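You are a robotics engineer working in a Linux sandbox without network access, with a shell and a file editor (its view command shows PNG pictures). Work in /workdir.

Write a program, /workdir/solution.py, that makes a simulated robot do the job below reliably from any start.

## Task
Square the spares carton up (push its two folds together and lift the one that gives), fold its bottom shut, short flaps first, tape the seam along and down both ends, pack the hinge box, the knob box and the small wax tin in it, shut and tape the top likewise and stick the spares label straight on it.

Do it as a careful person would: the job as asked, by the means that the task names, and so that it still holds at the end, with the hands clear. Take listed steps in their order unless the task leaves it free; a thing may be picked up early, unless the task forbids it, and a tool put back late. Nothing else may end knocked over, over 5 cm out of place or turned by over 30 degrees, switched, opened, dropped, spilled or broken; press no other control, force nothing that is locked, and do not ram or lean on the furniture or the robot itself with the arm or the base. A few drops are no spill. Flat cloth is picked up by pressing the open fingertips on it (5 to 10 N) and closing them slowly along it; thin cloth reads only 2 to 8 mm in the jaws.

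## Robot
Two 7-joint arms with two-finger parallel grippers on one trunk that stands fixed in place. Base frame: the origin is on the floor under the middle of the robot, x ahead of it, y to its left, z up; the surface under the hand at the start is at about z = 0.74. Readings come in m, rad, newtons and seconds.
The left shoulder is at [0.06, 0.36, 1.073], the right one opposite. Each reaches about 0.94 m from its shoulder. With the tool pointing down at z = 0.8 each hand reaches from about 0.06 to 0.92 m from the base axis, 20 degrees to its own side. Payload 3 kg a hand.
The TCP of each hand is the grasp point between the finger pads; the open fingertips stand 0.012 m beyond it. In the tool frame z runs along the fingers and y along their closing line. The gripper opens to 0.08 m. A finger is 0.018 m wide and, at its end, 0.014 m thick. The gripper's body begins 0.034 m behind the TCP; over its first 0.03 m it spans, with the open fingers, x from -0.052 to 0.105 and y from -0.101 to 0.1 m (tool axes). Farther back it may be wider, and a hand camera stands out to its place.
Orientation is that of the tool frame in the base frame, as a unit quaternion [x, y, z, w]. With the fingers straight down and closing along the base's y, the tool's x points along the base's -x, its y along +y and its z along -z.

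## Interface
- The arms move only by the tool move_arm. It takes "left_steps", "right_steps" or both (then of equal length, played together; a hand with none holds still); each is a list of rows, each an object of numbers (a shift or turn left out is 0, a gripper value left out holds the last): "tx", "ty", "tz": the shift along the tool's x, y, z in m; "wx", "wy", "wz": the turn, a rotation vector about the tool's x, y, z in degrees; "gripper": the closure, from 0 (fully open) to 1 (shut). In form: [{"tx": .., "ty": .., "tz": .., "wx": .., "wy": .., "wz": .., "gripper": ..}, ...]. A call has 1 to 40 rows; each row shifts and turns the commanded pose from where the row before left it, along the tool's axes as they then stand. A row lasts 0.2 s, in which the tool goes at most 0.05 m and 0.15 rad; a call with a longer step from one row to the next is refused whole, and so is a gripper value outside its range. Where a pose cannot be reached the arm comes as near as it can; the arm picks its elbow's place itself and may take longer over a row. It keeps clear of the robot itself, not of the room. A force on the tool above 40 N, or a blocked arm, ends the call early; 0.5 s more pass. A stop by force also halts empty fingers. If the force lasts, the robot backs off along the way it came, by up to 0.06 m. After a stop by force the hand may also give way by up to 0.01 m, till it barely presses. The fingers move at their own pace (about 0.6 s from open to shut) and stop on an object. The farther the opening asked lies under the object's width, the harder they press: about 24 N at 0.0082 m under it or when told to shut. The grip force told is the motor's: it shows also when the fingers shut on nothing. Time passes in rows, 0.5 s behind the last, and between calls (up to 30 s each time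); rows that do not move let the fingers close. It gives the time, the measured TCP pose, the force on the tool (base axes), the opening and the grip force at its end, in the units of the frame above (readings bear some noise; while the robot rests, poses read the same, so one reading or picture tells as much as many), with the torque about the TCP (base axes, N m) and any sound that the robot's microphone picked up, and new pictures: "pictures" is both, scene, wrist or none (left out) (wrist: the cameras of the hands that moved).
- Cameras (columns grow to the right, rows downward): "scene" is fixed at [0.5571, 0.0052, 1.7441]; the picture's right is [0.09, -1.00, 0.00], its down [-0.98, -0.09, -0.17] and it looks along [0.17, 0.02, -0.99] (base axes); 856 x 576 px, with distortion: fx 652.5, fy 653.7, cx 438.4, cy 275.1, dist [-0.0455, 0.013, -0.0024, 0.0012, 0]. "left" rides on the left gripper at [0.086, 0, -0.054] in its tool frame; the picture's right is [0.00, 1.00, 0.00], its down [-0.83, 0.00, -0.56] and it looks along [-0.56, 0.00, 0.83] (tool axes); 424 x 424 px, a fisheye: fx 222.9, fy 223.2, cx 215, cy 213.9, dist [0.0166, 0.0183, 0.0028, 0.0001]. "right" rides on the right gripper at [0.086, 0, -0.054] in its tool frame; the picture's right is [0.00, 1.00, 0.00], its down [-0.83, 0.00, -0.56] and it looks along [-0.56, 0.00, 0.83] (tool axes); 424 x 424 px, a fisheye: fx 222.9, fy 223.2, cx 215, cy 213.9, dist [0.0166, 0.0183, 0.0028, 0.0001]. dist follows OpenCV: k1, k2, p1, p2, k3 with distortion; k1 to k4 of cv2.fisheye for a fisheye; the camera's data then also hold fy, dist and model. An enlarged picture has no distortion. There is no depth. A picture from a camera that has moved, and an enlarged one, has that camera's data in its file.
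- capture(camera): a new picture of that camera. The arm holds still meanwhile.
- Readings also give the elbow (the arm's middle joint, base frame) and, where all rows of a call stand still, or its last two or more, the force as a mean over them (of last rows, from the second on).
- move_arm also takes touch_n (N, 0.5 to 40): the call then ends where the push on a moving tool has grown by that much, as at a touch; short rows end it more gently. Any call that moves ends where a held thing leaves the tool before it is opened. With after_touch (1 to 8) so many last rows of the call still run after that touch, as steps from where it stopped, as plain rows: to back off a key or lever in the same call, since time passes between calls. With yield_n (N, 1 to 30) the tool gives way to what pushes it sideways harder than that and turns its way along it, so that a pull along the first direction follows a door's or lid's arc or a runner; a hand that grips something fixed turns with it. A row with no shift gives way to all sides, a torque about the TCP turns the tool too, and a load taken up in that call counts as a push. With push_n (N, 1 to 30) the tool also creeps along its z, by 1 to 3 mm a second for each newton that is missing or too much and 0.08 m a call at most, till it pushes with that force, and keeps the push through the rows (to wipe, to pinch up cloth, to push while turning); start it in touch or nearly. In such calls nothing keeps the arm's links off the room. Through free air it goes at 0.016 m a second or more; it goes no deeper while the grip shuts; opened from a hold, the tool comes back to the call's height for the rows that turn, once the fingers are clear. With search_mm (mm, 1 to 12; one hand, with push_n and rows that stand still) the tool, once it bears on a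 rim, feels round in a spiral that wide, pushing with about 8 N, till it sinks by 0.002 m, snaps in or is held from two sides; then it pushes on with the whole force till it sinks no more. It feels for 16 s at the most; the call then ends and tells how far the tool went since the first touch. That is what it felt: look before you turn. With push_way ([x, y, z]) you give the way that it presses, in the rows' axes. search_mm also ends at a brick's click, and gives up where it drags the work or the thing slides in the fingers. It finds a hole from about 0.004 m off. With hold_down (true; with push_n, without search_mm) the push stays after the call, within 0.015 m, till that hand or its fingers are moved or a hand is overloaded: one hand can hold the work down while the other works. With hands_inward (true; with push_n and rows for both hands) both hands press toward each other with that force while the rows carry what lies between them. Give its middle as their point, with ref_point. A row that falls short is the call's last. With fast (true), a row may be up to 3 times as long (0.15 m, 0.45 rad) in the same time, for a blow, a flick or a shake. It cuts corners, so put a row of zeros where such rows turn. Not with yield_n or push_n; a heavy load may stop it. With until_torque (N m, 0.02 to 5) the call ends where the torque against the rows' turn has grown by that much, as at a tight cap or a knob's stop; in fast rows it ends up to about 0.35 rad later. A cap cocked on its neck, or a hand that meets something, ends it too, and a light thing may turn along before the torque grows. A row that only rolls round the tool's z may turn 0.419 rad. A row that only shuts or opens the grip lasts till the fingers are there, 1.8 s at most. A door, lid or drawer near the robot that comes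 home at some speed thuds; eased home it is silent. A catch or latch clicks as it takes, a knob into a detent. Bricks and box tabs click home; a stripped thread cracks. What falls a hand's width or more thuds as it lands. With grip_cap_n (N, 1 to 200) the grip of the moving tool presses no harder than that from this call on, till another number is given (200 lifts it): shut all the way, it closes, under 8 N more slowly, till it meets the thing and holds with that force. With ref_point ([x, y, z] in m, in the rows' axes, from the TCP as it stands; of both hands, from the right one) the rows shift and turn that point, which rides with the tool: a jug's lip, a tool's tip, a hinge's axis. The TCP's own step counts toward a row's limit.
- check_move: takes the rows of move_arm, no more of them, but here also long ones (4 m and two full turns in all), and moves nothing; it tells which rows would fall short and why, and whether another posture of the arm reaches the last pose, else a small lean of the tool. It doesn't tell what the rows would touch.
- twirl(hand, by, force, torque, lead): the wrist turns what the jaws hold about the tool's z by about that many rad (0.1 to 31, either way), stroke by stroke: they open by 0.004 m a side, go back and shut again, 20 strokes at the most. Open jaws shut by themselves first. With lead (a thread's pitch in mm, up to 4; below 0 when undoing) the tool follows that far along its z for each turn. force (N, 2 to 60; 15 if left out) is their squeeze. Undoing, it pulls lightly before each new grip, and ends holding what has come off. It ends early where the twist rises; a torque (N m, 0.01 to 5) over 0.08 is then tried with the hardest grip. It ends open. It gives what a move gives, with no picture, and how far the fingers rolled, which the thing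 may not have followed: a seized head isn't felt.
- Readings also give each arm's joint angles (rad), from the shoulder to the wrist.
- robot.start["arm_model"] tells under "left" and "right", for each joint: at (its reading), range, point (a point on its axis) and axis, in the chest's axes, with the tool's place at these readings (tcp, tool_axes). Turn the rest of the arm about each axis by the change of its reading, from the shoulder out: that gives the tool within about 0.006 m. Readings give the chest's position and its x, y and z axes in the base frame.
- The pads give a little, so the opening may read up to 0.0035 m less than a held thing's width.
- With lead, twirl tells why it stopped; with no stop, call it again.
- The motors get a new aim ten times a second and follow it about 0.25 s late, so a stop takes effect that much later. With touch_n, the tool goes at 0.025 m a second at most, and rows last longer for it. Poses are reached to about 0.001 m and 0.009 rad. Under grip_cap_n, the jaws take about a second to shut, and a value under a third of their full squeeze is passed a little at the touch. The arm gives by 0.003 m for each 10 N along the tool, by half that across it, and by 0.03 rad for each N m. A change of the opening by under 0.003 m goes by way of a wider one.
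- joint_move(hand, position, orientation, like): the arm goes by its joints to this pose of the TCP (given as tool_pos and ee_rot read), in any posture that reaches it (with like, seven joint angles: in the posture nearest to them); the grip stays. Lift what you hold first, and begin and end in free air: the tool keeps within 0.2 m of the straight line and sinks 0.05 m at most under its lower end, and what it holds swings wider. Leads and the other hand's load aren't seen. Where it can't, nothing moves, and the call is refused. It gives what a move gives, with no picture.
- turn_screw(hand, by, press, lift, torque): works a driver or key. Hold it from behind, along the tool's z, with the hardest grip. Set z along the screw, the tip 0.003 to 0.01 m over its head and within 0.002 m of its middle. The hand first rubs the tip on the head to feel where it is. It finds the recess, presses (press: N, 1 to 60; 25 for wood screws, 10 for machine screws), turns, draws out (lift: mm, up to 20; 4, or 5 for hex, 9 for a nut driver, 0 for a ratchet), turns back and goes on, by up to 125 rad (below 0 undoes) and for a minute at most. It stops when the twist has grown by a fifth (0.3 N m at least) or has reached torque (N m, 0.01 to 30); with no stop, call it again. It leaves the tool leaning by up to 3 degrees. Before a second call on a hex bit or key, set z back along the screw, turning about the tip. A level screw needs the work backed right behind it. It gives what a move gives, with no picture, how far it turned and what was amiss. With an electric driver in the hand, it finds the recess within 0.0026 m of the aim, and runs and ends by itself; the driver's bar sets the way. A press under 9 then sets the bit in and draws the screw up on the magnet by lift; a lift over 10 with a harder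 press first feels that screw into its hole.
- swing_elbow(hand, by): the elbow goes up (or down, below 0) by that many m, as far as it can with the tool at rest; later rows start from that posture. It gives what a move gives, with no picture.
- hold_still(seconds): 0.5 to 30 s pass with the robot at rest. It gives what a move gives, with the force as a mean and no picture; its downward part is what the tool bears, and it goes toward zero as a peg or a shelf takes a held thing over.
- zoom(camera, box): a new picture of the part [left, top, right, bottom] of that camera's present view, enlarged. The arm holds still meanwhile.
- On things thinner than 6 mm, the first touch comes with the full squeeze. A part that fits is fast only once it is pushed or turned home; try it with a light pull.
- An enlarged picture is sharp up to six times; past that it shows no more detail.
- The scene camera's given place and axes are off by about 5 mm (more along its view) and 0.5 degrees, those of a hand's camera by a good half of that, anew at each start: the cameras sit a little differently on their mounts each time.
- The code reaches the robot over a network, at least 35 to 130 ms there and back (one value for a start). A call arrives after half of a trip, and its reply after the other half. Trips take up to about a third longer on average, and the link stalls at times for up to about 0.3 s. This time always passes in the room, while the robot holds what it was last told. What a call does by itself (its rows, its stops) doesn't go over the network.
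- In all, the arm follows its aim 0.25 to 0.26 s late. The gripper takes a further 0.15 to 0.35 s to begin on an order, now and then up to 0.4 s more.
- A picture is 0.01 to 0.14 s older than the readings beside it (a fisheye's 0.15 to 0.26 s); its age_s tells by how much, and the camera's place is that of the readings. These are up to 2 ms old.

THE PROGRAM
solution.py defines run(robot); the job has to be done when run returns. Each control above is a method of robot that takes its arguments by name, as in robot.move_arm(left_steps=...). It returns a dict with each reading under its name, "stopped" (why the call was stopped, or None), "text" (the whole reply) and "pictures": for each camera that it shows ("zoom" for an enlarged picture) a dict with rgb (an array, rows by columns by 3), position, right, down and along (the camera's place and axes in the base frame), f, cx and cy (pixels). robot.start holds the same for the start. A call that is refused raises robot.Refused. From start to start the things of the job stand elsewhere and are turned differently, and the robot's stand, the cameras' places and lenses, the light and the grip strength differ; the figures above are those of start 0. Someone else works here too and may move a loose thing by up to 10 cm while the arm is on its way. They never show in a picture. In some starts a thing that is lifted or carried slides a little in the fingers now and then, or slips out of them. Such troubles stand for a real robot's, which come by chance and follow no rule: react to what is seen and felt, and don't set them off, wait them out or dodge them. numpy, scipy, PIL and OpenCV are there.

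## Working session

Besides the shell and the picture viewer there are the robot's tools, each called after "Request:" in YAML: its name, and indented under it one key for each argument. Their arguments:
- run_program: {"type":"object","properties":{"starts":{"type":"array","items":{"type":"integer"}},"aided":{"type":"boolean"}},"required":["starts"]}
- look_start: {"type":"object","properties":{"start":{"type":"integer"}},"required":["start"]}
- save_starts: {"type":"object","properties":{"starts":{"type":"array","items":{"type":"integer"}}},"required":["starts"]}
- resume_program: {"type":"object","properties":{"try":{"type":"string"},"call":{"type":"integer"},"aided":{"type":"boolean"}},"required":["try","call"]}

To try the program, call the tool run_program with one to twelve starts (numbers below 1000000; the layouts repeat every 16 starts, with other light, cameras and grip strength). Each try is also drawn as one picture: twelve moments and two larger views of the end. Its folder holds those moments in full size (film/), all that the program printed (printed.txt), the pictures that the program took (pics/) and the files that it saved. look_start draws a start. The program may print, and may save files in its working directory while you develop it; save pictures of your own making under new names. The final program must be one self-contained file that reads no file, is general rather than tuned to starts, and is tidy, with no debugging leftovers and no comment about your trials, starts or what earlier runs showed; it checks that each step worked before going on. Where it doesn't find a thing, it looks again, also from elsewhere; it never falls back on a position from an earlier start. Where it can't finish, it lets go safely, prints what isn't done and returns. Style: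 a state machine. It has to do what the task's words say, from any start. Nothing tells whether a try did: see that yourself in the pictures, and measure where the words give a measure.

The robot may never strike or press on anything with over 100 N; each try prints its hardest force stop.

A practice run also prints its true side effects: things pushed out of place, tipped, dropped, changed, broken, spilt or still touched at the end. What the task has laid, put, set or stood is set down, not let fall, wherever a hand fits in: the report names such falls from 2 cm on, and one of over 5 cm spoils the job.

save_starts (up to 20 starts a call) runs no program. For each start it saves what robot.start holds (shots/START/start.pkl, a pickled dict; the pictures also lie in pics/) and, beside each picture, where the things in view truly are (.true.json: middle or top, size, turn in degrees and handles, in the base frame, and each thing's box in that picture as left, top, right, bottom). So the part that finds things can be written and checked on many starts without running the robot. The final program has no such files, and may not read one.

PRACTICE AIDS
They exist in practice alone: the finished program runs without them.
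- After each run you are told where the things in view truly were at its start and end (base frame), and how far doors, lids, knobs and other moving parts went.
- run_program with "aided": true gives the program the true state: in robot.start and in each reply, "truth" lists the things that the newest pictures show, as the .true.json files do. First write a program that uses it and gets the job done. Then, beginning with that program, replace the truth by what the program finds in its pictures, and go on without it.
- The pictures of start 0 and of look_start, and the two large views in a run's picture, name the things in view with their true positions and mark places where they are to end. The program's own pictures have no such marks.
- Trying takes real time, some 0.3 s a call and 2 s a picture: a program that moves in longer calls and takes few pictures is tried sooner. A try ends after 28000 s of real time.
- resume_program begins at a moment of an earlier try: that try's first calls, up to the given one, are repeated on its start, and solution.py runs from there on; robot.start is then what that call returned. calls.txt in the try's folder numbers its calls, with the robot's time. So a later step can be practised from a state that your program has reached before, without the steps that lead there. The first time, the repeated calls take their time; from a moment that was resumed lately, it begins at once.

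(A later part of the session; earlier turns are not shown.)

Request:
run_program:
  starts: [200,205,208,209,213,219]
  aided: true

```text
start 200: the program ran to its end; ended at 719 s after 292 calls; force stops 1, the hardest at 41 N; side effects: none; picture: runs/036_start200/film.png
truly, at the start (base frame, m): spares carton middle [0.732, -0.072, 0.742], turned -94.0 degrees; hinge box middle [0.777, 0.135, 0.755], turned 109.0 degrees; spares carton inside top [0.688, -0.069, 0.823], turned -94.0 degrees; knob box middle [0.681, 0.134, 0.758], turned 74.0 degrees; small wax tin middle [0.581, 0.279, 0.757], turned 45.0 degrees; spares label middle [0.874, -0.389, 0.815], turned -94.0 degrees; spares carton back bottom flap middle [0.629, -0.225, 0.751], turned to 0.0 degrees (shut 90.0, open 0.0); spares carton back wall middle [0.72, -0.231, 0.751], turned to 178.0 degrees (shut 90.0, open 0.0); red tape gun middle [0.707, -0.57, 0.769], turned 98.0 degrees; spares carton back top flap middle [0.812, -0.238, 0.751], turned to 0.0 degrees (shut 90.0, open 0.0); spares carton front bottom flap middle [0.641, -0.065, 0.742], turned to 0.0 degrees (shut 90.0, open 0.0); label feeder middle [0.9, -0.391, 0.777], turned -94.0 degrees; spares carton left bottom flap middle [0.647, -0.035, 0.748], turned to 0.0 degrees (shut 90.0, open 0.0); spares carton left wall middle [0.734, -0.042, 0.748], turned to 2.0 degrees (shut 90.0, open 0.0); spares carton front top flap middle [0.823, -0.079, 0.742], turned to 0.0 degrees (shut 90.0, open 0.0); spares carton left top flap middle [0.822, -0.048, 0.748], turned to 0.0 degrees (shut 90.0, open 0.0)
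truly, at the end (base frame, m): spares carton middle [0.64, -0.13, 0.792], turned 180.0 degrees; small wax tin middle [0.64, -0.07, 0.76], turned 27.0 degrees; spares label middle [0.874, -0.389, 0.815], turned -94.0 degrees; spares carton back top flap middle [0.639, -0.007, 0.843], turned to 90.3 degrees (shut 90.0, open 0.0); spares carton right top flap middle [0.568, -0.048, 0.839], turned to 90.0 degrees (shut 90.0, open 0.0); spares carton front top flap middle [0.64, -0.089, 0.843], turned to 90.3 degrees (shut 90.0, open 0.0); spares carton back wall middle [0.639, 0.034, 0.792], turned to 90.4 degrees (shut 90.0, open 0.0); spares carton left top flap middle [0.711, -0.048, 0.839], turned to 90.0 degrees (shut 90.0, open 0.0); spares carton right wall middle [0.528, -0.048, 0.792], turned to 89.6 degrees (shut 90.0, open 0.0); spares carton left wall middle [0.751, -0.048, 0.792], turned to 89.6 degrees (shut 90.0, open 0.0); spares carton left bottom flap middle [0.711, -0.048, 0.745], turned to 89.7 degrees (shut 90.0, open 0.0); red tape gun middle [0.706, -0.571, 0.769], turned 100.0 degrees; label feeder middle [0.9, -0.391, 0.777], turned -94.0 degrees; carton leaflet middle [0.972, -0.053, 0.873], turned -96.0 degrees
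truly, parts that move: spares carton back bottom flap turns from 90 (shut) to 0 (open) degrees: 0 at the start, -64.6 to 90.3 on the way, 90 at the end; spares carton back wall turns from 90 (shut) to 0 (open) degrees: 178 at the start, 45 to 178 on the way, 90.4 at the end; spares carton back top flap turns from 90 (shut) to 0 (open) degrees: 0 at the start, -61.4 to 90.3 on the way, 90.3 at the end; spares carton front bottom flap turns from 90 (shut) to 0 (open) degrees: 0 at the start, -7.9 to 90.3 on the way, 90 at the end; spares carton left bottom flap turns from 90 (shut) to 0 (open) degrees: 0 at the start, 0 to 128 on the way, 89.7 at the end; spares carton left wall turns from 90 (shut) to 0 (open) degrees: 2 at the start, 2 to 135 on the way, 89.6 at the end; spares carton front top flap turns from 90 (shut) to 0 (open) degrees: 0 at the start, -10.6 to 90.3 on the way, 90.3 at the end; spares carton left top flap turns from 90 (shut) to 0 (open) degrees: 0 at the start, -1.4 to 126.8 on the way, 90 at the end
fold_long_flaps: the arm stopped in row 12 (left hand): the force on the tool passed its limit at 41 N (the readings are from after the stop); the commanded pose is now the measured one
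tape_seam: the arm stopped in row 15 (left hand): the arm was blocked; the commanded pose is now the measured one
while letting go: the arm stopped in row 2 (left hand): the arm was blocked (forearm on something outside); the commanded pose is now the measured one
take_stock: the arm stopped in row 2 (left hand): the arm was blocked; the commanded pose is now the measured one
while letting go: the arm stopped in row 2 (left hand): the arm was blocked; the commanded pose is now the measured one
take_stock: the arm stopped in row 2 (left hand): the arm was blocked; the commanded pose is now the measured one
while letting go: the arm stopped in row 3 (left hand): the arm was blocked; the commanded pose is now the measured one
take_stock: the arm stopped in row 2 (left hand): the arm was blocked; the commanded pose is now the measured one
while letting go: the arm stopped in row 3 (left hand): the arm was blocked; the commanded pose is now the measured one
take_stock: the arm stopped in row 2 (left hand): the arm was blocked; the commanded pose is now the measured one
while letting go: the arm stopped in row 3 (left hand): the arm was blocked; the commanded pose is now the measured one
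Not done: tape the top, stick the label on.

start 205: the program ran to its end; ended at 665 s after 251 calls; force stops 0; side effects: none; picture: runs/036_start205/film.png
truly, at the start (base frame, m): hinge box middle [0.905, 0.263, 0.755], turned 88.0 degrees; spares carton inside top [0.671, 0.01, 0.823], turned -80.0 degrees; knob box middle [0.677, 0.206, 0.758], turned 35.0 degrees; small wax tin middle [0.604, 0.35, 0.757], turned -154.0 degrees; spares label middle [0.812, -0.402, 0.815], turned -99.0 degrees; spares carton back bottom flap middle [0.654, -0.155, 0.751], turned to 0.0 degrees (shut 90.0, open 0.0); spares carton right bottom flap middle [0.663, -0.184, 0.745], turned to -0.0 degrees (shut 90.0, open 0.0); spares carton back wall middle [0.743, -0.139, 0.751], turned to 178.0 degrees (shut 90.0, open 0.0); spares carton right wall middle [0.749, -0.169, 0.745], turned to 2.0 degrees (shut 90.0, open 0.0); spares carton back top flap middle [0.833, -0.122, 0.751], turned to 0.0 degrees (shut 90.0, open 0.0); spares carton right top flap middle [0.835, -0.153, 0.745], turned to -0.0 degrees (shut 90.0, open 0.0); spares carton front bottom flap middle [0.625, 0.002, 0.742], turned to 0.0 degrees (shut 90.0, open 0.0); spares carton left bottom flap middle [0.623, 0.032, 0.748], turned to 0.0 degrees (shut 90.0, open 0.0); spares carton left wall middle [0.709, 0.048, 0.748], turned to 2.0 degrees (shut 90.0, open 0.0); spares carton front top flap middle [0.805, 0.035, 0.742], turned to 0.0 degrees (shut 90.0, open 0.0); label feeder middle [0.838, -0.406, 0.777], turned -99.0 degrees
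truly, at the end (base frame, m): spares carton middle [0.65, -0.101, 0.792], turned 180.0 degrees; hinge box middle [0.828, 0.355, 0.755], turned 93.0 degrees; knob box middle [0.567, -0.047, 0.765], turned 88.0 degrees; small wax tin middle [0.604, 0.35, 0.757], turned -154.0 degrees; spares label middle [0.812, -0.402, 0.815], turned -99.0 degrees; spares carton back top flap middle [0.648, 0.082, 0.879], turned to -28.1 degrees (shut 90.0, open 0.0); spares carton back wall middle [0.648, 0.063, 0.792], turned to 91.2 degrees (shut 90.0, open 0.0); red tape gun middle [0.661, -0.483, 0.769], turned 89.0 degrees; spares carton front top flap middle [0.65, -0.101, 0.884], turned to -1.3 degrees (shut 90.0, open 0.0); spares carton left top flap middle [0.762, -0.02, 0.88], turned to -1.1 degrees (shut 90.0, open 0.0); spares carton left wall middle [0.761, -0.02, 0.792], turned to 88.8 degrees (shut 90.0, open 0.0); spares carton right top flap middle [0.538, -0.018, 0.88], turned to 1.4 degrees (shut 90.0, open 0.0); label feeder middle [0.838, -0.406, 0.777], turned -99.0 degrees
truly, parts that move: spares carton back bottom flap turns from 90 (shut) to 0 (open) degrees: 0 at the start, -62 to 90.3 on the way, 90.1 at the end; spares carton right bottom flap turns from 90 (shut) to 0 (open) degrees: -0 at the start, -0 to 126.8 on the way, 89.8 at the end; spares carton back wall turns from 90 (shut) to 0 (open) degrees: 178 at the start, 45 to 178 on the way, 91.2 at the end; spares carton right wall turns from 90 (shut) to 0 (open) degrees: 2 at the start, 2 to 135 on the way, 88.8 at the end; spares carton back top flap turns from 90 (shut) to 0 (open) degrees: 0 at the start, -60.2 to 3.7 on the way, -28.1 at the end; spares carton right top flap turns from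 90 (shut) to 0 (open) degrees: -0 at the start, -0 to 1.4 on the way, 1.4 at the end; spares carton front bottom flap turns from 90 (shut) to 0 (open) degrees: 0 at the start, -10.5 to 90.3 on the way, 90.1 at the end; spares carton left bottom flap turns from 90 (shut) to 0 (open) degrees: 0 at the start, 0 to 125.2 on the way, 89.8 at the end
pack: the arm stopped in row 6 (left hand): the arm was blocked (forearm on something outside); the commanded pose is now the measured one
pack: the arm stopped in row 7 (left hand): the arm was blocked (forearm on something outside); the commanded pose is now the measured one
pack: the arm stopped in row 6 (left hand): the arm was blocked (forearm on something outside); the commanded pose is now the measured one
pack: the arm stopped in row 6 (left hand): the arm was blocked (forearm on something outside); the commanded pose is now the measured one
Not done: pack the carton, fold the top shut, tape the top, stick the label on.

start 208: the program ran to its end; ended at 870 s after 368 calls; force stops 1, the hardest at 46 N; side effects: none; picture: runs/036_start208/film.png
truly, at the start (base frame, m): spares carton middle [0.72, 0.141, 0.742], turned -107.0 degrees; hinge box middle [0.613, 0.335, 0.755], turned 121.0 degrees; spares carton inside top [0.677, 0.153, 0.823], turned -107.0 degrees; knob box middle [0.754, 0.341, 0.758], turned 162.0 degrees; small wax tin middle [0.837, -0.102, 0.757], turned 72.0 degrees; spares label middle [0.828, -0.288, 0.815], turned -80.0 degrees; red tape gun middle [0.639, -0.333, 0.769], turned 92.0 degrees; spares carton back wall middle [0.674, -0.013, 0.751], turned to 178.0 degrees (shut 90.0, open 0.0); spares carton right bottom flap middle [0.582, -0.016, 0.745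], turned to -0.0 degrees (shut 90.0, open 0.0); spares carton back bottom flap middle [0.586, 0.014, 0.751], turned to 0.0 degrees (shut 90.0, open 0.0); spares carton back top flap middle [0.761, -0.039, 0.751], turned to 0.0 degrees (shut 90.0, open 0.0); spares carton left bottom flap middle [0.645, 0.195, 0.748], turned to 0.0 degrees (shut 90.0, open 0.0); spares carton front bottom flap middle [0.632, 0.167, 0.742], turned to 0.0 degrees (shut 90.0, open 0.0); label feeder middle [0.854, -0.284, 0.777], turned -80.0 degrees; spares carton left wall middle [0.728, 0.169, 0.748], turned to 2.0 degrees (shut 90.0, open 0.0); spares carton front top flap middle [0.807, 0.114, 0.742], turned to 0.0 degrees (shut 90.0, open 0.0)
truly, at the end (base frame, m): spares carton middle [0.641, -0.042, 0.792], turned 180.0 degrees; spares label middle [0.65, -0.003, 0.845], turned -90.0 degrees; red tape gun middle [0.636, -0.333, 0.769], turned 94.0 degrees; spares carton front top flap middle [0.642, -0.002, 0.843], turned to 90.2 degrees (shut 90.0, open 0.0); spares carton right top flap middle [0.57, 0.04, 0.839], turned to 89.9 degrees (shut 90.0, open 0.0); spares carton left top flap middle [0.713, 0.039, 0.839], turned to 89.9 degrees (shut 90.0, open 0.0); spares carton right wall middle [0.53, 0.041, 0.792], turned to 89.7 degrees (shut 90.0, open 0.0); spares carton back top flap middle [0.642, 0.081, 0.843], turned to 90.1 degrees (shut 90.0, open 0.0); spares carton back wall middle [0.642, 0.121, 0.792], turned to 90.3 degrees (shut 90.0, open 0.0); label feeder middle [0.854, -0.284, 0.777], turned -80.0 degrees
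truly, parts that move: spares carton back wall turns from 90 (shut) to 0 (open) degrees: 178 at the start, 45 to 178 on the way, 90.3 at the end; spares carton right bottom flap turns from 90 (shut) to 0 (open) degrees: -0 at the start, -0 to 126.8 on the way, 89.7 at the end; spares carton back bottom flap turns from 90 (shut) to 0 (open) degrees: 0 at the start, -67 to 90.3 on the way, 90 at the end; spares carton back top flap turns from 90 (shut) to 0 (open) degrees: 0 at the start, -62.3 to 90.3 on the way, 90.1 at the end; spares carton left bottom flap turns from 90 (shut) to 0 (open) degrees: 0 at the start, 0 to 127.9 on the way, 89.7 at the end; spares carton front bottom flap turns from 90 (shut) to 0 (open) degrees: 0 at the start, -9.8 to 90.3 on the way, 90 at the end; spares carton left wall turns from 90 (shut) to 0 (open) degrees: 2 at the start, 2 to 135 on the way, 89.7 at the end; spares carton front top flap turns from 90 (shut) to 0 (open) degrees: 0 at the start, -9.5 to 90.3 on the way, 90.2 at the end
fold_long_flaps: the arm stopped in row 10 (left hand): the force on the tool passed its limit at 46 N (the readings are from after the stop); the commanded pose is now the measured one
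The carton is packed, shut and labelled.

start 209: the program ran to its end; ended at 451 s after 186 calls; force stops 1, the hardest at 41 N; side effects: none; picture: runs/036_start209/film.png
truly, at the start (base frame, m): spares carton middle [0.695, -0.113, 0.742], turned -73.0 degrees; hinge box middle [0.743, 0.159, 0.755], turned 119.0 degrees; spares carton inside top [0.653, -0.126, 0.823], turned -73.0 degrees; knob box middle [0.575, 0.068, 0.758], turned 6.0 degrees; small wax tin middle [0.898, 0.132, 0.757], turned -172.0 degrees; spares label middle [0.885, -0.467, 0.815], turned -94.0 degrees; spares carton back bottom flap middle [0.656, -0.293, 0.751], turned to 0.0 degrees (shut 90.0, open 0.0); spares carton back wall middle [0.743, -0.265, 0.751], turned to 178.0 degrees (shut 90.0, open 0.0); red tape gun middle [0.666, -0.535, 0.769], turned 65.0 degrees; spares carton front bottom flap middle [0.608, -0.14, 0.742], turned to 0.0 degrees (shut 90.0, open 0.0); spares carton left bottom flap middle [0.603, -0.11, 0.748], turned to 0.0 degrees (shut 90.0, open 0.0); spares carton back top flap middle [0.831, -0.238, 0.751], turned to 0.0 degrees (shut 90.0, open 0.0); spares carton left wall middle [0.686, -0.084, 0.748], turned to 2.0 degrees (shut 90.0, open 0.0); spares carton left top flap middle [0.77, -0.058, 0.748], turned to 0.0 degrees (shut 90.0, open 0.0); label feeder middle [0.911, -0.469, 0.777], turned -94.0 degrees; spares carton front top flap middle [0.783, -0.085, 0.742], turned to 0.0 degrees (shut 90.0, open 0.0)
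truly, at the end (base frame, m): spares carton middle [0.637, -0.168, 0.871], turned -2.0 degrees; hinge box middle [0.748, 0.255, 0.755], turned 127.0 degrees; spares carton inside top [0.639, -0.086, 0.916], turned -2.0 degrees; knob box middle [0.594, 0.255, 0.758], turned 24.0 degrees; small wax tin middle [0.821, 0.355, 0.757], turned -157.0 degrees; spares label middle [0.885, -0.467, 0.815], turned -94.0 degrees; spares carton front bottom flap middle [0.637, -0.144, 0.955], turned to 36.0 degrees (shut 90.0, open 0.0); spares carton back bottom flap middle [0.642, -0.024, 0.958], turned to 28.7 degrees (shut 90.0, open 0.0); spares carton left bottom flap middle [0.568, -0.084, 0.921], turned to 86.4 degrees (shut 90.0, open 0.0); spares carton right bottom flap middle [0.711, -0.088, 0.921], turned to 85.5 degrees (shut 90.0, open 0.0); spares carton left wall middle [0.528, -0.083, 0.871], turned to 89.4 degrees (shut 90.0, open 0.0); spares carton right wall middle [0.751, -0.089, 0.871], turned to 89.4 degrees (shut 90.0, open 0.0); spares carton back wall middle [0.643, -0.004, 0.871], turned to 90.6 degrees (shut 90.0, open 0.0); spares carton front top flap middle [0.637, -0.165, 0.78], turned to 4.6 degrees (shut 90.0, open 0.0); spares carton left top flap middle [0.527, -0.083, 0.784], turned to -1.3 degrees (shut 90.0, open 0.0); spares carton back top flap middle [0.643, -0.004, 0.78], turned to -0.1 degrees (shut 90.0, open 0.0)
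truly, parts that move: spares carton back bottom flap turns from 90 (shut) to 0 (open) degrees: 0 at the start, -64.7 to 63.1 on the way, 28.7 at the end; spares carton back wall turns from 90 (shut) to 0 (open) degrees: 178 at the start, 45 to 178 on the way, 90.6 at the end; spares carton front bottom flap turns from 90 (shut) to 0 (open) degrees: 0 at the start, -8.8 to 74 on the way, 36 at the end; spares carton left bottom flap turns from 90 (shut) to 0 (open) degrees: 0 at the start, 0 to 125.2 on the way, 86.4 at the end; spares carton back top flap turns from 90 (shut) to 0 (open) degrees: 0 at the start, -7 to 2.4 on the way, -0.1 at the end; spares carton left wall turns from 90 (shut) to 0 (open) degrees: 2 at the start, 2 to 135 on the way, 89.4 at the end; spares carton left top flap turns from 90 (shut) to 0 (open) degrees: 0 at the start, -1.4 to 0 on the way, -1.3 at the end; spares carton front top flap turns from 90 (shut) to 0 (open) degrees: 0 at the start, 0 to 14.3 on the way, 4.6 at the end
stand_up: the fingers missed the flap
fold_long_flaps: the arm stopped in row 11 (left hand): the force on the tool passed its limit at 41 N (the readings are from after the stop); the commanded pose is now the measured one
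fold_long_flaps: the long flaps did not stay folded
turn_lengthwise: the fingers missed the flap
turn_lengthwise: the fingers missed the flap
turn_lengthwise: the fingers missed the flap
turn_lengthwise: the fingers missed the flap
Not done: fold the bottom shut, tape the bottom, pack the carton, fold the top shut, tape the top, stick the label on.

start 213: the program ran to its end; ended at 854 s after 359 calls; force stops 0; side effects: none; picture: runs/036_start213/film.png
truly, at the start (base frame, m): spares carton middle [0.691, 0.095, 0.742], turned -83.0 degrees; hinge box middle [0.897, 0.145, 0.755], turned -113.0 degrees; spares carton inside top [0.647, 0.089, 0.823], turned -83.0 degrees; knob box middle [0.699, 0.306, 0.758], turned 179.0 degrees; small wax tin middle [0.914, 0.37, 0.757], turned 154.0 degrees; spares label middle [0.84, -0.263, 0.815], turned -113.0 degrees; spares carton back bottom flap middle [0.62, -0.076, 0.751], turned to 0.0 degrees (shut 90.0, open 0.0); spares carton back wall middle [0.711, -0.064, 0.751], turned to 178.0 degrees (shut 90.0, open 0.0); red tape gun middle [0.65, -0.374, 0.769], turned 78.0 degrees; spares carton back top flap middle [0.802, -0.053, 0.751], turned to 0.0 degrees (shut 90.0, open 0.0); label feeder middle [0.864, -0.273, 0.777], turned -113.0 degrees; spares carton front bottom flap middle [0.6, 0.083, 0.742], turned to 0.0 degrees (shut 90.0, open 0.0); spares carton left bottom flap middle [0.601, 0.113, 0.748], turned to 0.0 degrees (shut 90.0, open 0.0); spares carton left wall middle [0.687, 0.124, 0.748], turned to 2.0 degrees (shut 90.0, open 0.0); spares carton front top flap middle [0.782, 0.106, 0.742], turned to 0.0 degrees (shut 90.0, open 0.0); spares carton left top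 flap middle [0.774, 0.135, 0.748], turned to 0.0 degrees (shut 90.0, open 0.0)
truly, at the end (base frame, m): spares carton middle [0.64, -0.082, 0.792], turned 180.0 degrees; spares label middle [0.646, -0.041, 0.845], turned -90.0 degrees; red tape gun middle [0.653, -0.376, 0.769], turned 81.0 degrees; spares carton front top flap middle [0.64, -0.041, 0.843], turned to 90.2 degrees (shut 90.0, open 0.0); spares carton right top flap middle [0.569, 0.001, 0.839], turned to 89.9 degrees (shut 90.0, open 0.0); spares carton left top flap middle [0.711, 0.0, 0.839], turned to 89.9 degrees (shut 90.0, open 0.0); spares carton right wall middle [0.528, 0.001, 0.792], turned to 89.7 degrees (shut 90.0, open 0.0); spares carton back top flap middle [0.64, 0.041, 0.843], turned to 90.1 degrees (shut 90.0, open 0.0); spares carton back wall middle [0.64, 0.082, 0.792], turned to 90.3 degrees (shut 90.0, open 0.0)
truly, parts that move: spares carton back bottom flap turns from 90 (shut) to 0 (open) degrees: 0 at the start, -63.3 to 90.3 on the way, 90 at the end; spares carton back wall turns from 90 (shut) to 0 (open) degrees: 178 at the start, 45 to 178 on the way, 90.3 at the end; spares carton back top flap turns from 90 (shut) to 0 (open) degrees: 0 at the start, -61.1 to 90.3 on the way, 90.1 at the end; spares carton front bottom flap turns from 90 (shut) to 0 (open) degrees: 0 at the start, -8 to 90.3 on the way, 90 at the end; spares carton left bottom flap turns from 90 (shut) to 0 (open) degrees: 0 at the start, 0 to 130.9 on the way, 89.7 at the end; spares carton left wall turns from 90 (shut) to 0 (open) degrees: 2 at the start, 2 to 135 on the way, 89.7 at the end; spares carton front top flap turns from 90 (shut) to 0 (open) degrees: 0 at the start, -10.7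 to 90.3 on the way, 90.2 at the end; spares carton left top flap turns from 90 (shut) to 0 (open) degrees: 0 at the start, -1.4 to 124.8 on the way, 89.9 at the end
tape_seam: the arm stopped in row 7 (right hand): the held thing left the tool; the commanded pose is now the measured one
The carton is packed, shut and labelled.

start 219: the program ran to its end; ended at 410 s after 172 calls; force stops 2, the hardest at 44 N; side effects: none; picture: runs/036_start219/film.png
truly, at the start (base frame, m): spares carton middle [0.7, 0.0, 0.742], turned -90.0 degrees; hinge box middle [0.707, 0.26, 0.755], turned 89.0 degrees; spares carton inside top [0.655, 0.0, 0.823], turned -90.0 degrees; knob box middle [0.576, 0.214, 0.758], turned -70.0 degrees; small wax tin middle [0.835, 0.223, 0.757], turned -30.0 degrees; spares label middle [0.815, -0.4, 0.815], turned -90.0 degrees; spares carton back bottom flap middle [0.609, -0.16, 0.751], turned to 0.0 degrees (shut 90.0, open 0.0); spares carton back wall middle [0.7, -0.16, 0.751], turned to 178.0 degrees (shut 90.0, open 0.0); red tape gun middle [0.635, -0.466, 0.769], turned 82.0 degrees; spares carton left bottom flap middle [0.613, 0.03, 0.748], turned to 0.0 degrees (shut 90.0, open 0.0); spares carton front bottom flap middle [0.609, 0.0, 0.742], turned to 0.0 degrees (shut 90.0, open 0.0); spares carton back top flap middle [0.791, -0.16, 0.751], turned to 0.0 degrees (shut 90.0, open 0.0); spares carton left wall middle [0.7, 0.03, 0.748], turned to 2.0 degrees (shut 90.0, open 0.0); label feeder middle [0.841, -0.4, 0.777], turned -90.0 degrees; spares carton front top flap middle [0.791, 0.0, 0.742], turned to 0.0 degrees (shut 90.0, open 0.0); spares carton left top flap middle [0.787, 0.03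, 0.748], turned to 0.0 degrees (shut 90.0, open 0.0)
truly, at the end (base frame, m): hinge box middle [0.707, 0.26, 0.755], turned 89.0 degrees; spares carton inside top [0.222, -0.236, 0.083], turned -109.0 degrees; knob box middle [0.596, 0.256, 0.758], turned -66.0 degrees; small wax tin middle [0.835, 0.223, 0.757], turned -30.0 degrees; spares label middle [0.815, -0.4, 0.815], turned -90.0 degrees
truly, parts that move: spares carton back bottom flap turns from 90 (shut) to 0 (open) degrees: 0 at the start, -62.4 to 90.3 on the way, 52.7 at the end; spares carton back wall turns from 90 (shut) to 0 (open) degrees: 178 at the start, 45 to 178 on the way, 90.7 at the end; spares carton left bottom flap turns from 90 (shut) to 0 (open) degrees: 0 at the start, 0 to 125.7 on the way, 87.8 at the end; spares carton front bottom flap turns from 90 (shut) to 0 (open) degrees: 0 at the start, -9.5 to 90.3 on the way, 52.7 at the end; spares carton back top flap turns from 90 (shut) to 0 (open) degrees: 0 at the start, -0.5 to 3 on the way, 0.5 at the end; spares carton left wall turns from 90 (shut) to 0 (open) degrees: 2 at the start, 2 to 135 on the way, 89.3 at the end; spares carton front top flap turns from 90 (shut) to 0 (open) degrees: 0 at the start, -0.9 to 5 on the way, 0.6 at the end; spares carton left top flap turns from 90 (shut) to 0 (open) degrees: 0 at the start, -1.4 to 0 on the way, -1.2 at the end
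tape_seam: the tape did not take
while letting go: the arm stopped in row 9 (left hand): the force on the tool passed its limit at 40 N (the readings are from after the stop); the commanded pose is now the measured one
take_stock: the tape gun is not to be seen
tape_seam: the tape did not take
while letting go: the arm stopped in row 10 (left hand): the force on the tool passed its limit at 44 N (the readings are from after the stop) (hand on the other arm); the commanded pose is now the measured one
take_stock: the tape gun is not to be seen
take_stock: the carton is not as it should be
take_stock: the carton is not as it should be
Not done: tape the bottom, pack the carton, fold the top shut, tape the top, stick the label on.
```

```bash
cd /workdir; ls; wc -l src/*.py dev/*.py
```

```text
dev
pics
runs
shots
solution.py
src
start0
tab.py
   256 src/p1.py
   310 src/p2.py
   772 src/p3.py
    15 dev/b.py
    19 dev/c1.py
    11 dev/chk.py
    20 dev/col.py
    46 dev/dry.py
    19 dev/e1.py
    20 dev/e10.py
    27 dev/e11.py
     2 dev/e12.py
     2 dev/e13.py
    12 dev/e14.py
    21 dev/e2.py
    16 dev/e3.py
     9 dev/e4.py
    17 dev/e5.py
     4 dev/e6.py
    23 dev/e7.py
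    14 dev/e8.py
    24 dev/e9.py
    95 dev/harness.py
    15 dev/k1.py
    11 dev/k2.py
    15 dev/k3.py
     8 dev/k4.py
    18 dev/k5.py
    34 dev/kin.py
    28 dev/lay.py
    18 dev/lg.py
   139 dev/lib.py
    12 dev/m1.py
    20 dev/mont.py
    13 dev/mt.py
    23 dev/pl.py
    25 dev/rect.py
    26 dev/st1.py
    30 dev/st2.py
    41 dev/st3.py
    20 dev/st4.py
    21 dev/st5.py
    66 dev/st6.py
    71 dev/st7.py
    17 dev/sv.py
    31 dev/v1.py
    13 dev/v2.py
    20 dev/v3.py
    14 dev/v4.py
    10 dev/v5.py
    22 dev/v6.py
  2535 total
```

```bash
cd /workdir; cat src/p1.py
```

```text
"""Erects, tapes, packs, shuts and labels the spares carton.

The file has four parts: poses, the arms, sight (outlines of simple solids are fitted to the pictures of
the two hand cameras) and the job itself, a state machine. Lengths are in metres and angles in degrees.
"""
from collections import Counter
from dataclasses import dataclass, replace
from functools import partial
from itertools import product

import cv2
import numpy as np
from scipy.spatial.transform import Rotation

X, Y, Z = np.eye(3)
SIDE = {"left": 1, "right": -1}
TABLE = 0.74

# The hand, in its tool frame.
OPEN = 0.08
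FINGERTIP = 0.012
FINGER_HALF_WIDTH = 0.009
FINGER_THICKNESS = 0.014
CAMERA = np.array([0.086, 0.0, -0.054])


class Setback(Exception):
    """A step did not turn out as it should."""


# ---------------------------------------------------------------------------------------------- poses

def sin(degrees):
    return np.sin(np.radians(degrees))


def cos(degrees):
    return np.cos(np.radians(degrees))


def wrap(degrees, period=360):
    return (degrees + period / 2) % period - period / 2


def unit(vector):
    return np.asarray(vector, float) / np.linalg.norm(vector)


def heading(vector):
    return np.degrees(np.arctan2(vector[1], vector[0]))


def rot(axis, degrees):
    return Rotation.from_rotvec(unit(axis) * np.radians(degrees)).as_matrix()


def pose(position, rotation=np.eye(3)):
    matrix = np.eye(4)
    matrix[:3, :3], matrix[:3, 3] = rotation, position
    return matrix


def standing(x, y, yaw, z=TABLE):
    """The frame of a thing that stands level."""
    return pose([x, y, z], rot(Z, yaw))


def axes(z, x):
    """The rotation with this z axis whose x axis lies as near as it can to the one given."""
    y = unit(np.cross(z, x))
    return np.column_stack([np.cross(y, unit(z)), y, unit(z)])


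def down(yaw):
    """Fingers straight down; at yaw 0 the hand's camera is on the robot's side."""
    return rot(Z, yaw) @ axes(-Z, -X)


def carry(frame, points):
    """Points given in a frame, in the axes that the frame is given in."""
    return np.asarray(points, float) @ frame[:3, :3].T + frame[:3, 3]


def shifted(frame, by):
    return pose(frame[:3, 3] + by, frame[:3, :3])


def raised(frame, by):
    return shifted(frame, by * Z)


def backed(frame, by):
    """A hand pose drawn back along the fingers."""
    return shifted(frame, -by * frame[:3, 2])


def touching(point, rotation, across=0.0, along=0.0):
    """The hand pose that puts a spot on the fingers' ends (its tool x and y) at a point."""
    return pose(np.asarray(point) - rotation @ [across, along, FINGERTIP], rotation)


def between(start, end):
    """Shift and rotation vector (rad) from one pose to another, in the first one's axes."""
    step = np.linalg.inv(start) @ end
    return step[:3, 3], Rotation.from_matrix(step[:3, :3]).as_rotvec()


def blend(start, end, share):
    shift, turn = between(start, end)
    return start @ pose(share * shift, Rotation.from_rotvec(share * turn).as_matrix())


# ----------------------------------------------------------------------------------------------- arms

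class Arms:
    """Moves the hands through poses given in the base frame and keeps the newest readings."""

    def __init__(self, robot):
        self.robot = robot
        self.reply = robot.start
        self.aim = {hand: self.at(hand) for hand in SIDE}
        self.load = {hand: 0.0 for hand in SIDE}
        self.sounds = ""

    def at(self, hand):
        return pose(self.reply[f"{hand}_tool_pos"], Rotation.from_quat(self.reply[f"{hand}_ee_rot"]).as_matrix())

    def force(self, hand):
        """What pushes on the hand, apart from the weight of its load."""
        return np.array(self.reply[f"{hand}_ft_force"]) + self.load[hand] * Z

    def width(self, hand):
        return self.reply[f"{hand}_grip_width"]

    def shoulder(self, hand):
        return np.array(self.reply["chest position"]) + [0.06, 0.36 * SIDE[hand], 0]

    def wrist(self, hand, target):
        """Where the wrist is for a hand pose, from the shoulder."""
        return backed(target, 0.21)[:3, 3] - self.shoulder(hand)

    def twist(self, hand, target):
        """How far the last joint is turned for a pose with the fingers roughly down, outward being positive."""
        return wrap(SIDE[hand] * (heading(-target[:3, 0]) - heading(self.wrist(hand, target))) + 45) - 45

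    def reaches(self, hand, target, spare=0.0):
        """Whether the arm is long enough for a pose and its last joint turns far enough."""
        wrist = self.wrist(hand, target)
        axial = wrist @ target[:3, 2]
        radial = np.linalg.norm(wrist - axial * target[:3, 2])
        return np.hypot(axial, radial - 0.088) < 0.705 - spare and -200 < self.twist(hand, target) < 105

    def wound(self, hand, way):
        """A way from the hand's aim, with half-way poses where the short way round would pass the wrist's stop."""
        poses = []
        for start, end in zip([self.aim[hand], *way], way):
            first, last = (heading(self.wrist(hand, at)) + SIDE[hand] * self.twist(hand, at) for at in (start, end))
            if abs(last - first) > 150 and max(start[2, 2], end[2, 2]) < -0.45:
                poses.append(pose(blend(start, end, 0.4)[:3, 3], down((first + last) / 2)))
            poses.append(end)
        return poses

    def move(self, left=None, right=None, step=0.04, turn=0.13, width=None, **options):
        """Takes one hand or both through poses, by at most `step` m and `turn` rad a row.

        Returns whether a touch (option touch_n) ended the move. Any other stop is a setback.
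        """
        ways = {hand: way for hand, way in (("left", left), ("right", right)) if way is not None}
        widths = width if isinstance(width, dict) else {hand: width for hand in ways}
        for hand, way in ways.items():
            if np.linalg.norm(self.force(hand)) < 1.6:
                self.aim[hand] = self.at(hand)
            ways[hand] = self.wound(hand, [way] if isinstance(way, np.ndarray) else list(way))
        rows = self.rows(ways, step, turn)
        for first in range(0, len(rows), 40):
            steps = {f"{hand}_steps": [] for hand in ways}
            for row, hand in product(rows[first:first + 40], ways):
                shift, spin = between(self.aim[hand], row[hand])
                values = map(float, [*shift, *np.degrees(spin)])
                steps[f"{hand}_steps"].append(dict(zip(("tx", "ty", "tz", "wx", "wy", "wz"), values)))
                self.aim[hand] = row[hand]
            for hand in ways:
                if widths.get(hand) is not None:
                    steps[f"{hand}_steps"][0]["gripper"] = self.closure(widths[hand])
            if self.play(steps, options):
                return True
            self.check_arrival(ways)
        return False

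    def rows(self, ways, step, turn):
        """Cuts the hands' ways into rows that keep in time with each other and begin and end gently."""
        legs = max(map(len, ways.values()))
        ways = {hand: [self.aim[hand]] + way + way[-1:] * (legs - len(way)) for hand, way in ways.items()}
        lengths = [max(np.linalg.norm(part) / most + 1e-6 for way in ways.values()
                       for part, most in zip(between(way[leg], way[leg + 1]), (step, turn))) for leg in range(legs)]
        total = sum(lengths)
        pace = [0.6] + [1.0] * int(np.ceil(max(total - 1.3, 0))) + [0.5, 0.2] if total > 0.3 else [1.0]
        progress = np.interp(np.cumsum(pace) / sum(pace) * total, np.cumsum([0] + lengths), range(legs + 1))
        return [{hand: blend(way[leg], way[leg + 1], reached - leg) for hand, way in ways.items()}
                for reached in progress for leg in [min(int(reached), legs - 1)]]

    def play(self, steps, options):
        self.reply = self.robot.move_arm(**steps, **options)
        self.sounds += str(self.reply.get("heard") or "")
        stopped = self.reply["stopped"]
        if stopped:
            self.aim = {hand: self.at(hand) for hand in SIDE}
            if "touch_n" not in options or "as much as" not in stopped:
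                raise Setback(f"the arm {stopped}")
        return bool(stopped)

    def check_arrival(self, hands):
        for hand in hands:
            shift, turn = map(np.linalg.norm, between(self.at(hand), self.aim[hand]))
            shift -= 0.0008 * np.linalg.norm(self.force(hand))
            if shift > 0.006 or turn > 0.07:
                self.aim[hand] = self.at(hand)
            if shift > 0.025 or turn > 0.25:
                raise Setback(f"the {hand} hand fell short of its aim")

    @staticmethod
    def closure(width):
        return float(np.clip(1 - width / OPEN, 0, 1))

    def grip(self, hand, width, **options):
        """Sends the fingers to an opening and returns the one that they reach."""
        self.play({f"{hand}_steps": [{"gripper": self.closure(width)}]}, options)
        return self.width(hand)

    def rest(self, *hands, **options):
        """Holds still for a steady reading."""
        self.play({f"{hand}_steps": [{}, {}] for hand in hands}, options)

    def lift_elbow(self, hand):
        """Over many moves the elbow creeps out toward the side wall; in free air, this brings it back on top."""
        joints = list(self.reply[f"{hand}_joint angles"])
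        if abs(joints[2]) > 0.25:
            joints[0], joints[2] = joints[0] + joints[2] * np.cos(joints[1]), 0.0
            self.reply = self.robot.joint_move(hand=hand, position=list(self.reply[f"{hand}_tool_pos"]),
                                               orientation=list(self.reply[f"{hand}_ee_rot"]), like=joints)
            self.aim[hand] = self.at(hand)

    def press(self, hand, target, newtons):
        """Goes to a pose a little under a surface and trims the depth to bear down with this force."""
        self.move(**{hand: target}, step=0.008)
        self.rest(hand)
        excess = self.force(hand)[2] - newtons
        self.move(**{hand: raised(self.aim[hand], np.clip(excess * 0.00045, -0.006, 0.006))}, step=0.008)


def gaze(target, yaw, tilt, distance):
    """The hand pose whose camera has `target` in the middle of what the fingers leave free."""
    rotation = rot(Z, yaw) @ rot(Y, -tilt) @ down(0)
    return pose(np.asarray(target) - rotation @ (CAMERA + distance * np.array([-sin(14), 0, cos(14)])), rotation)
```

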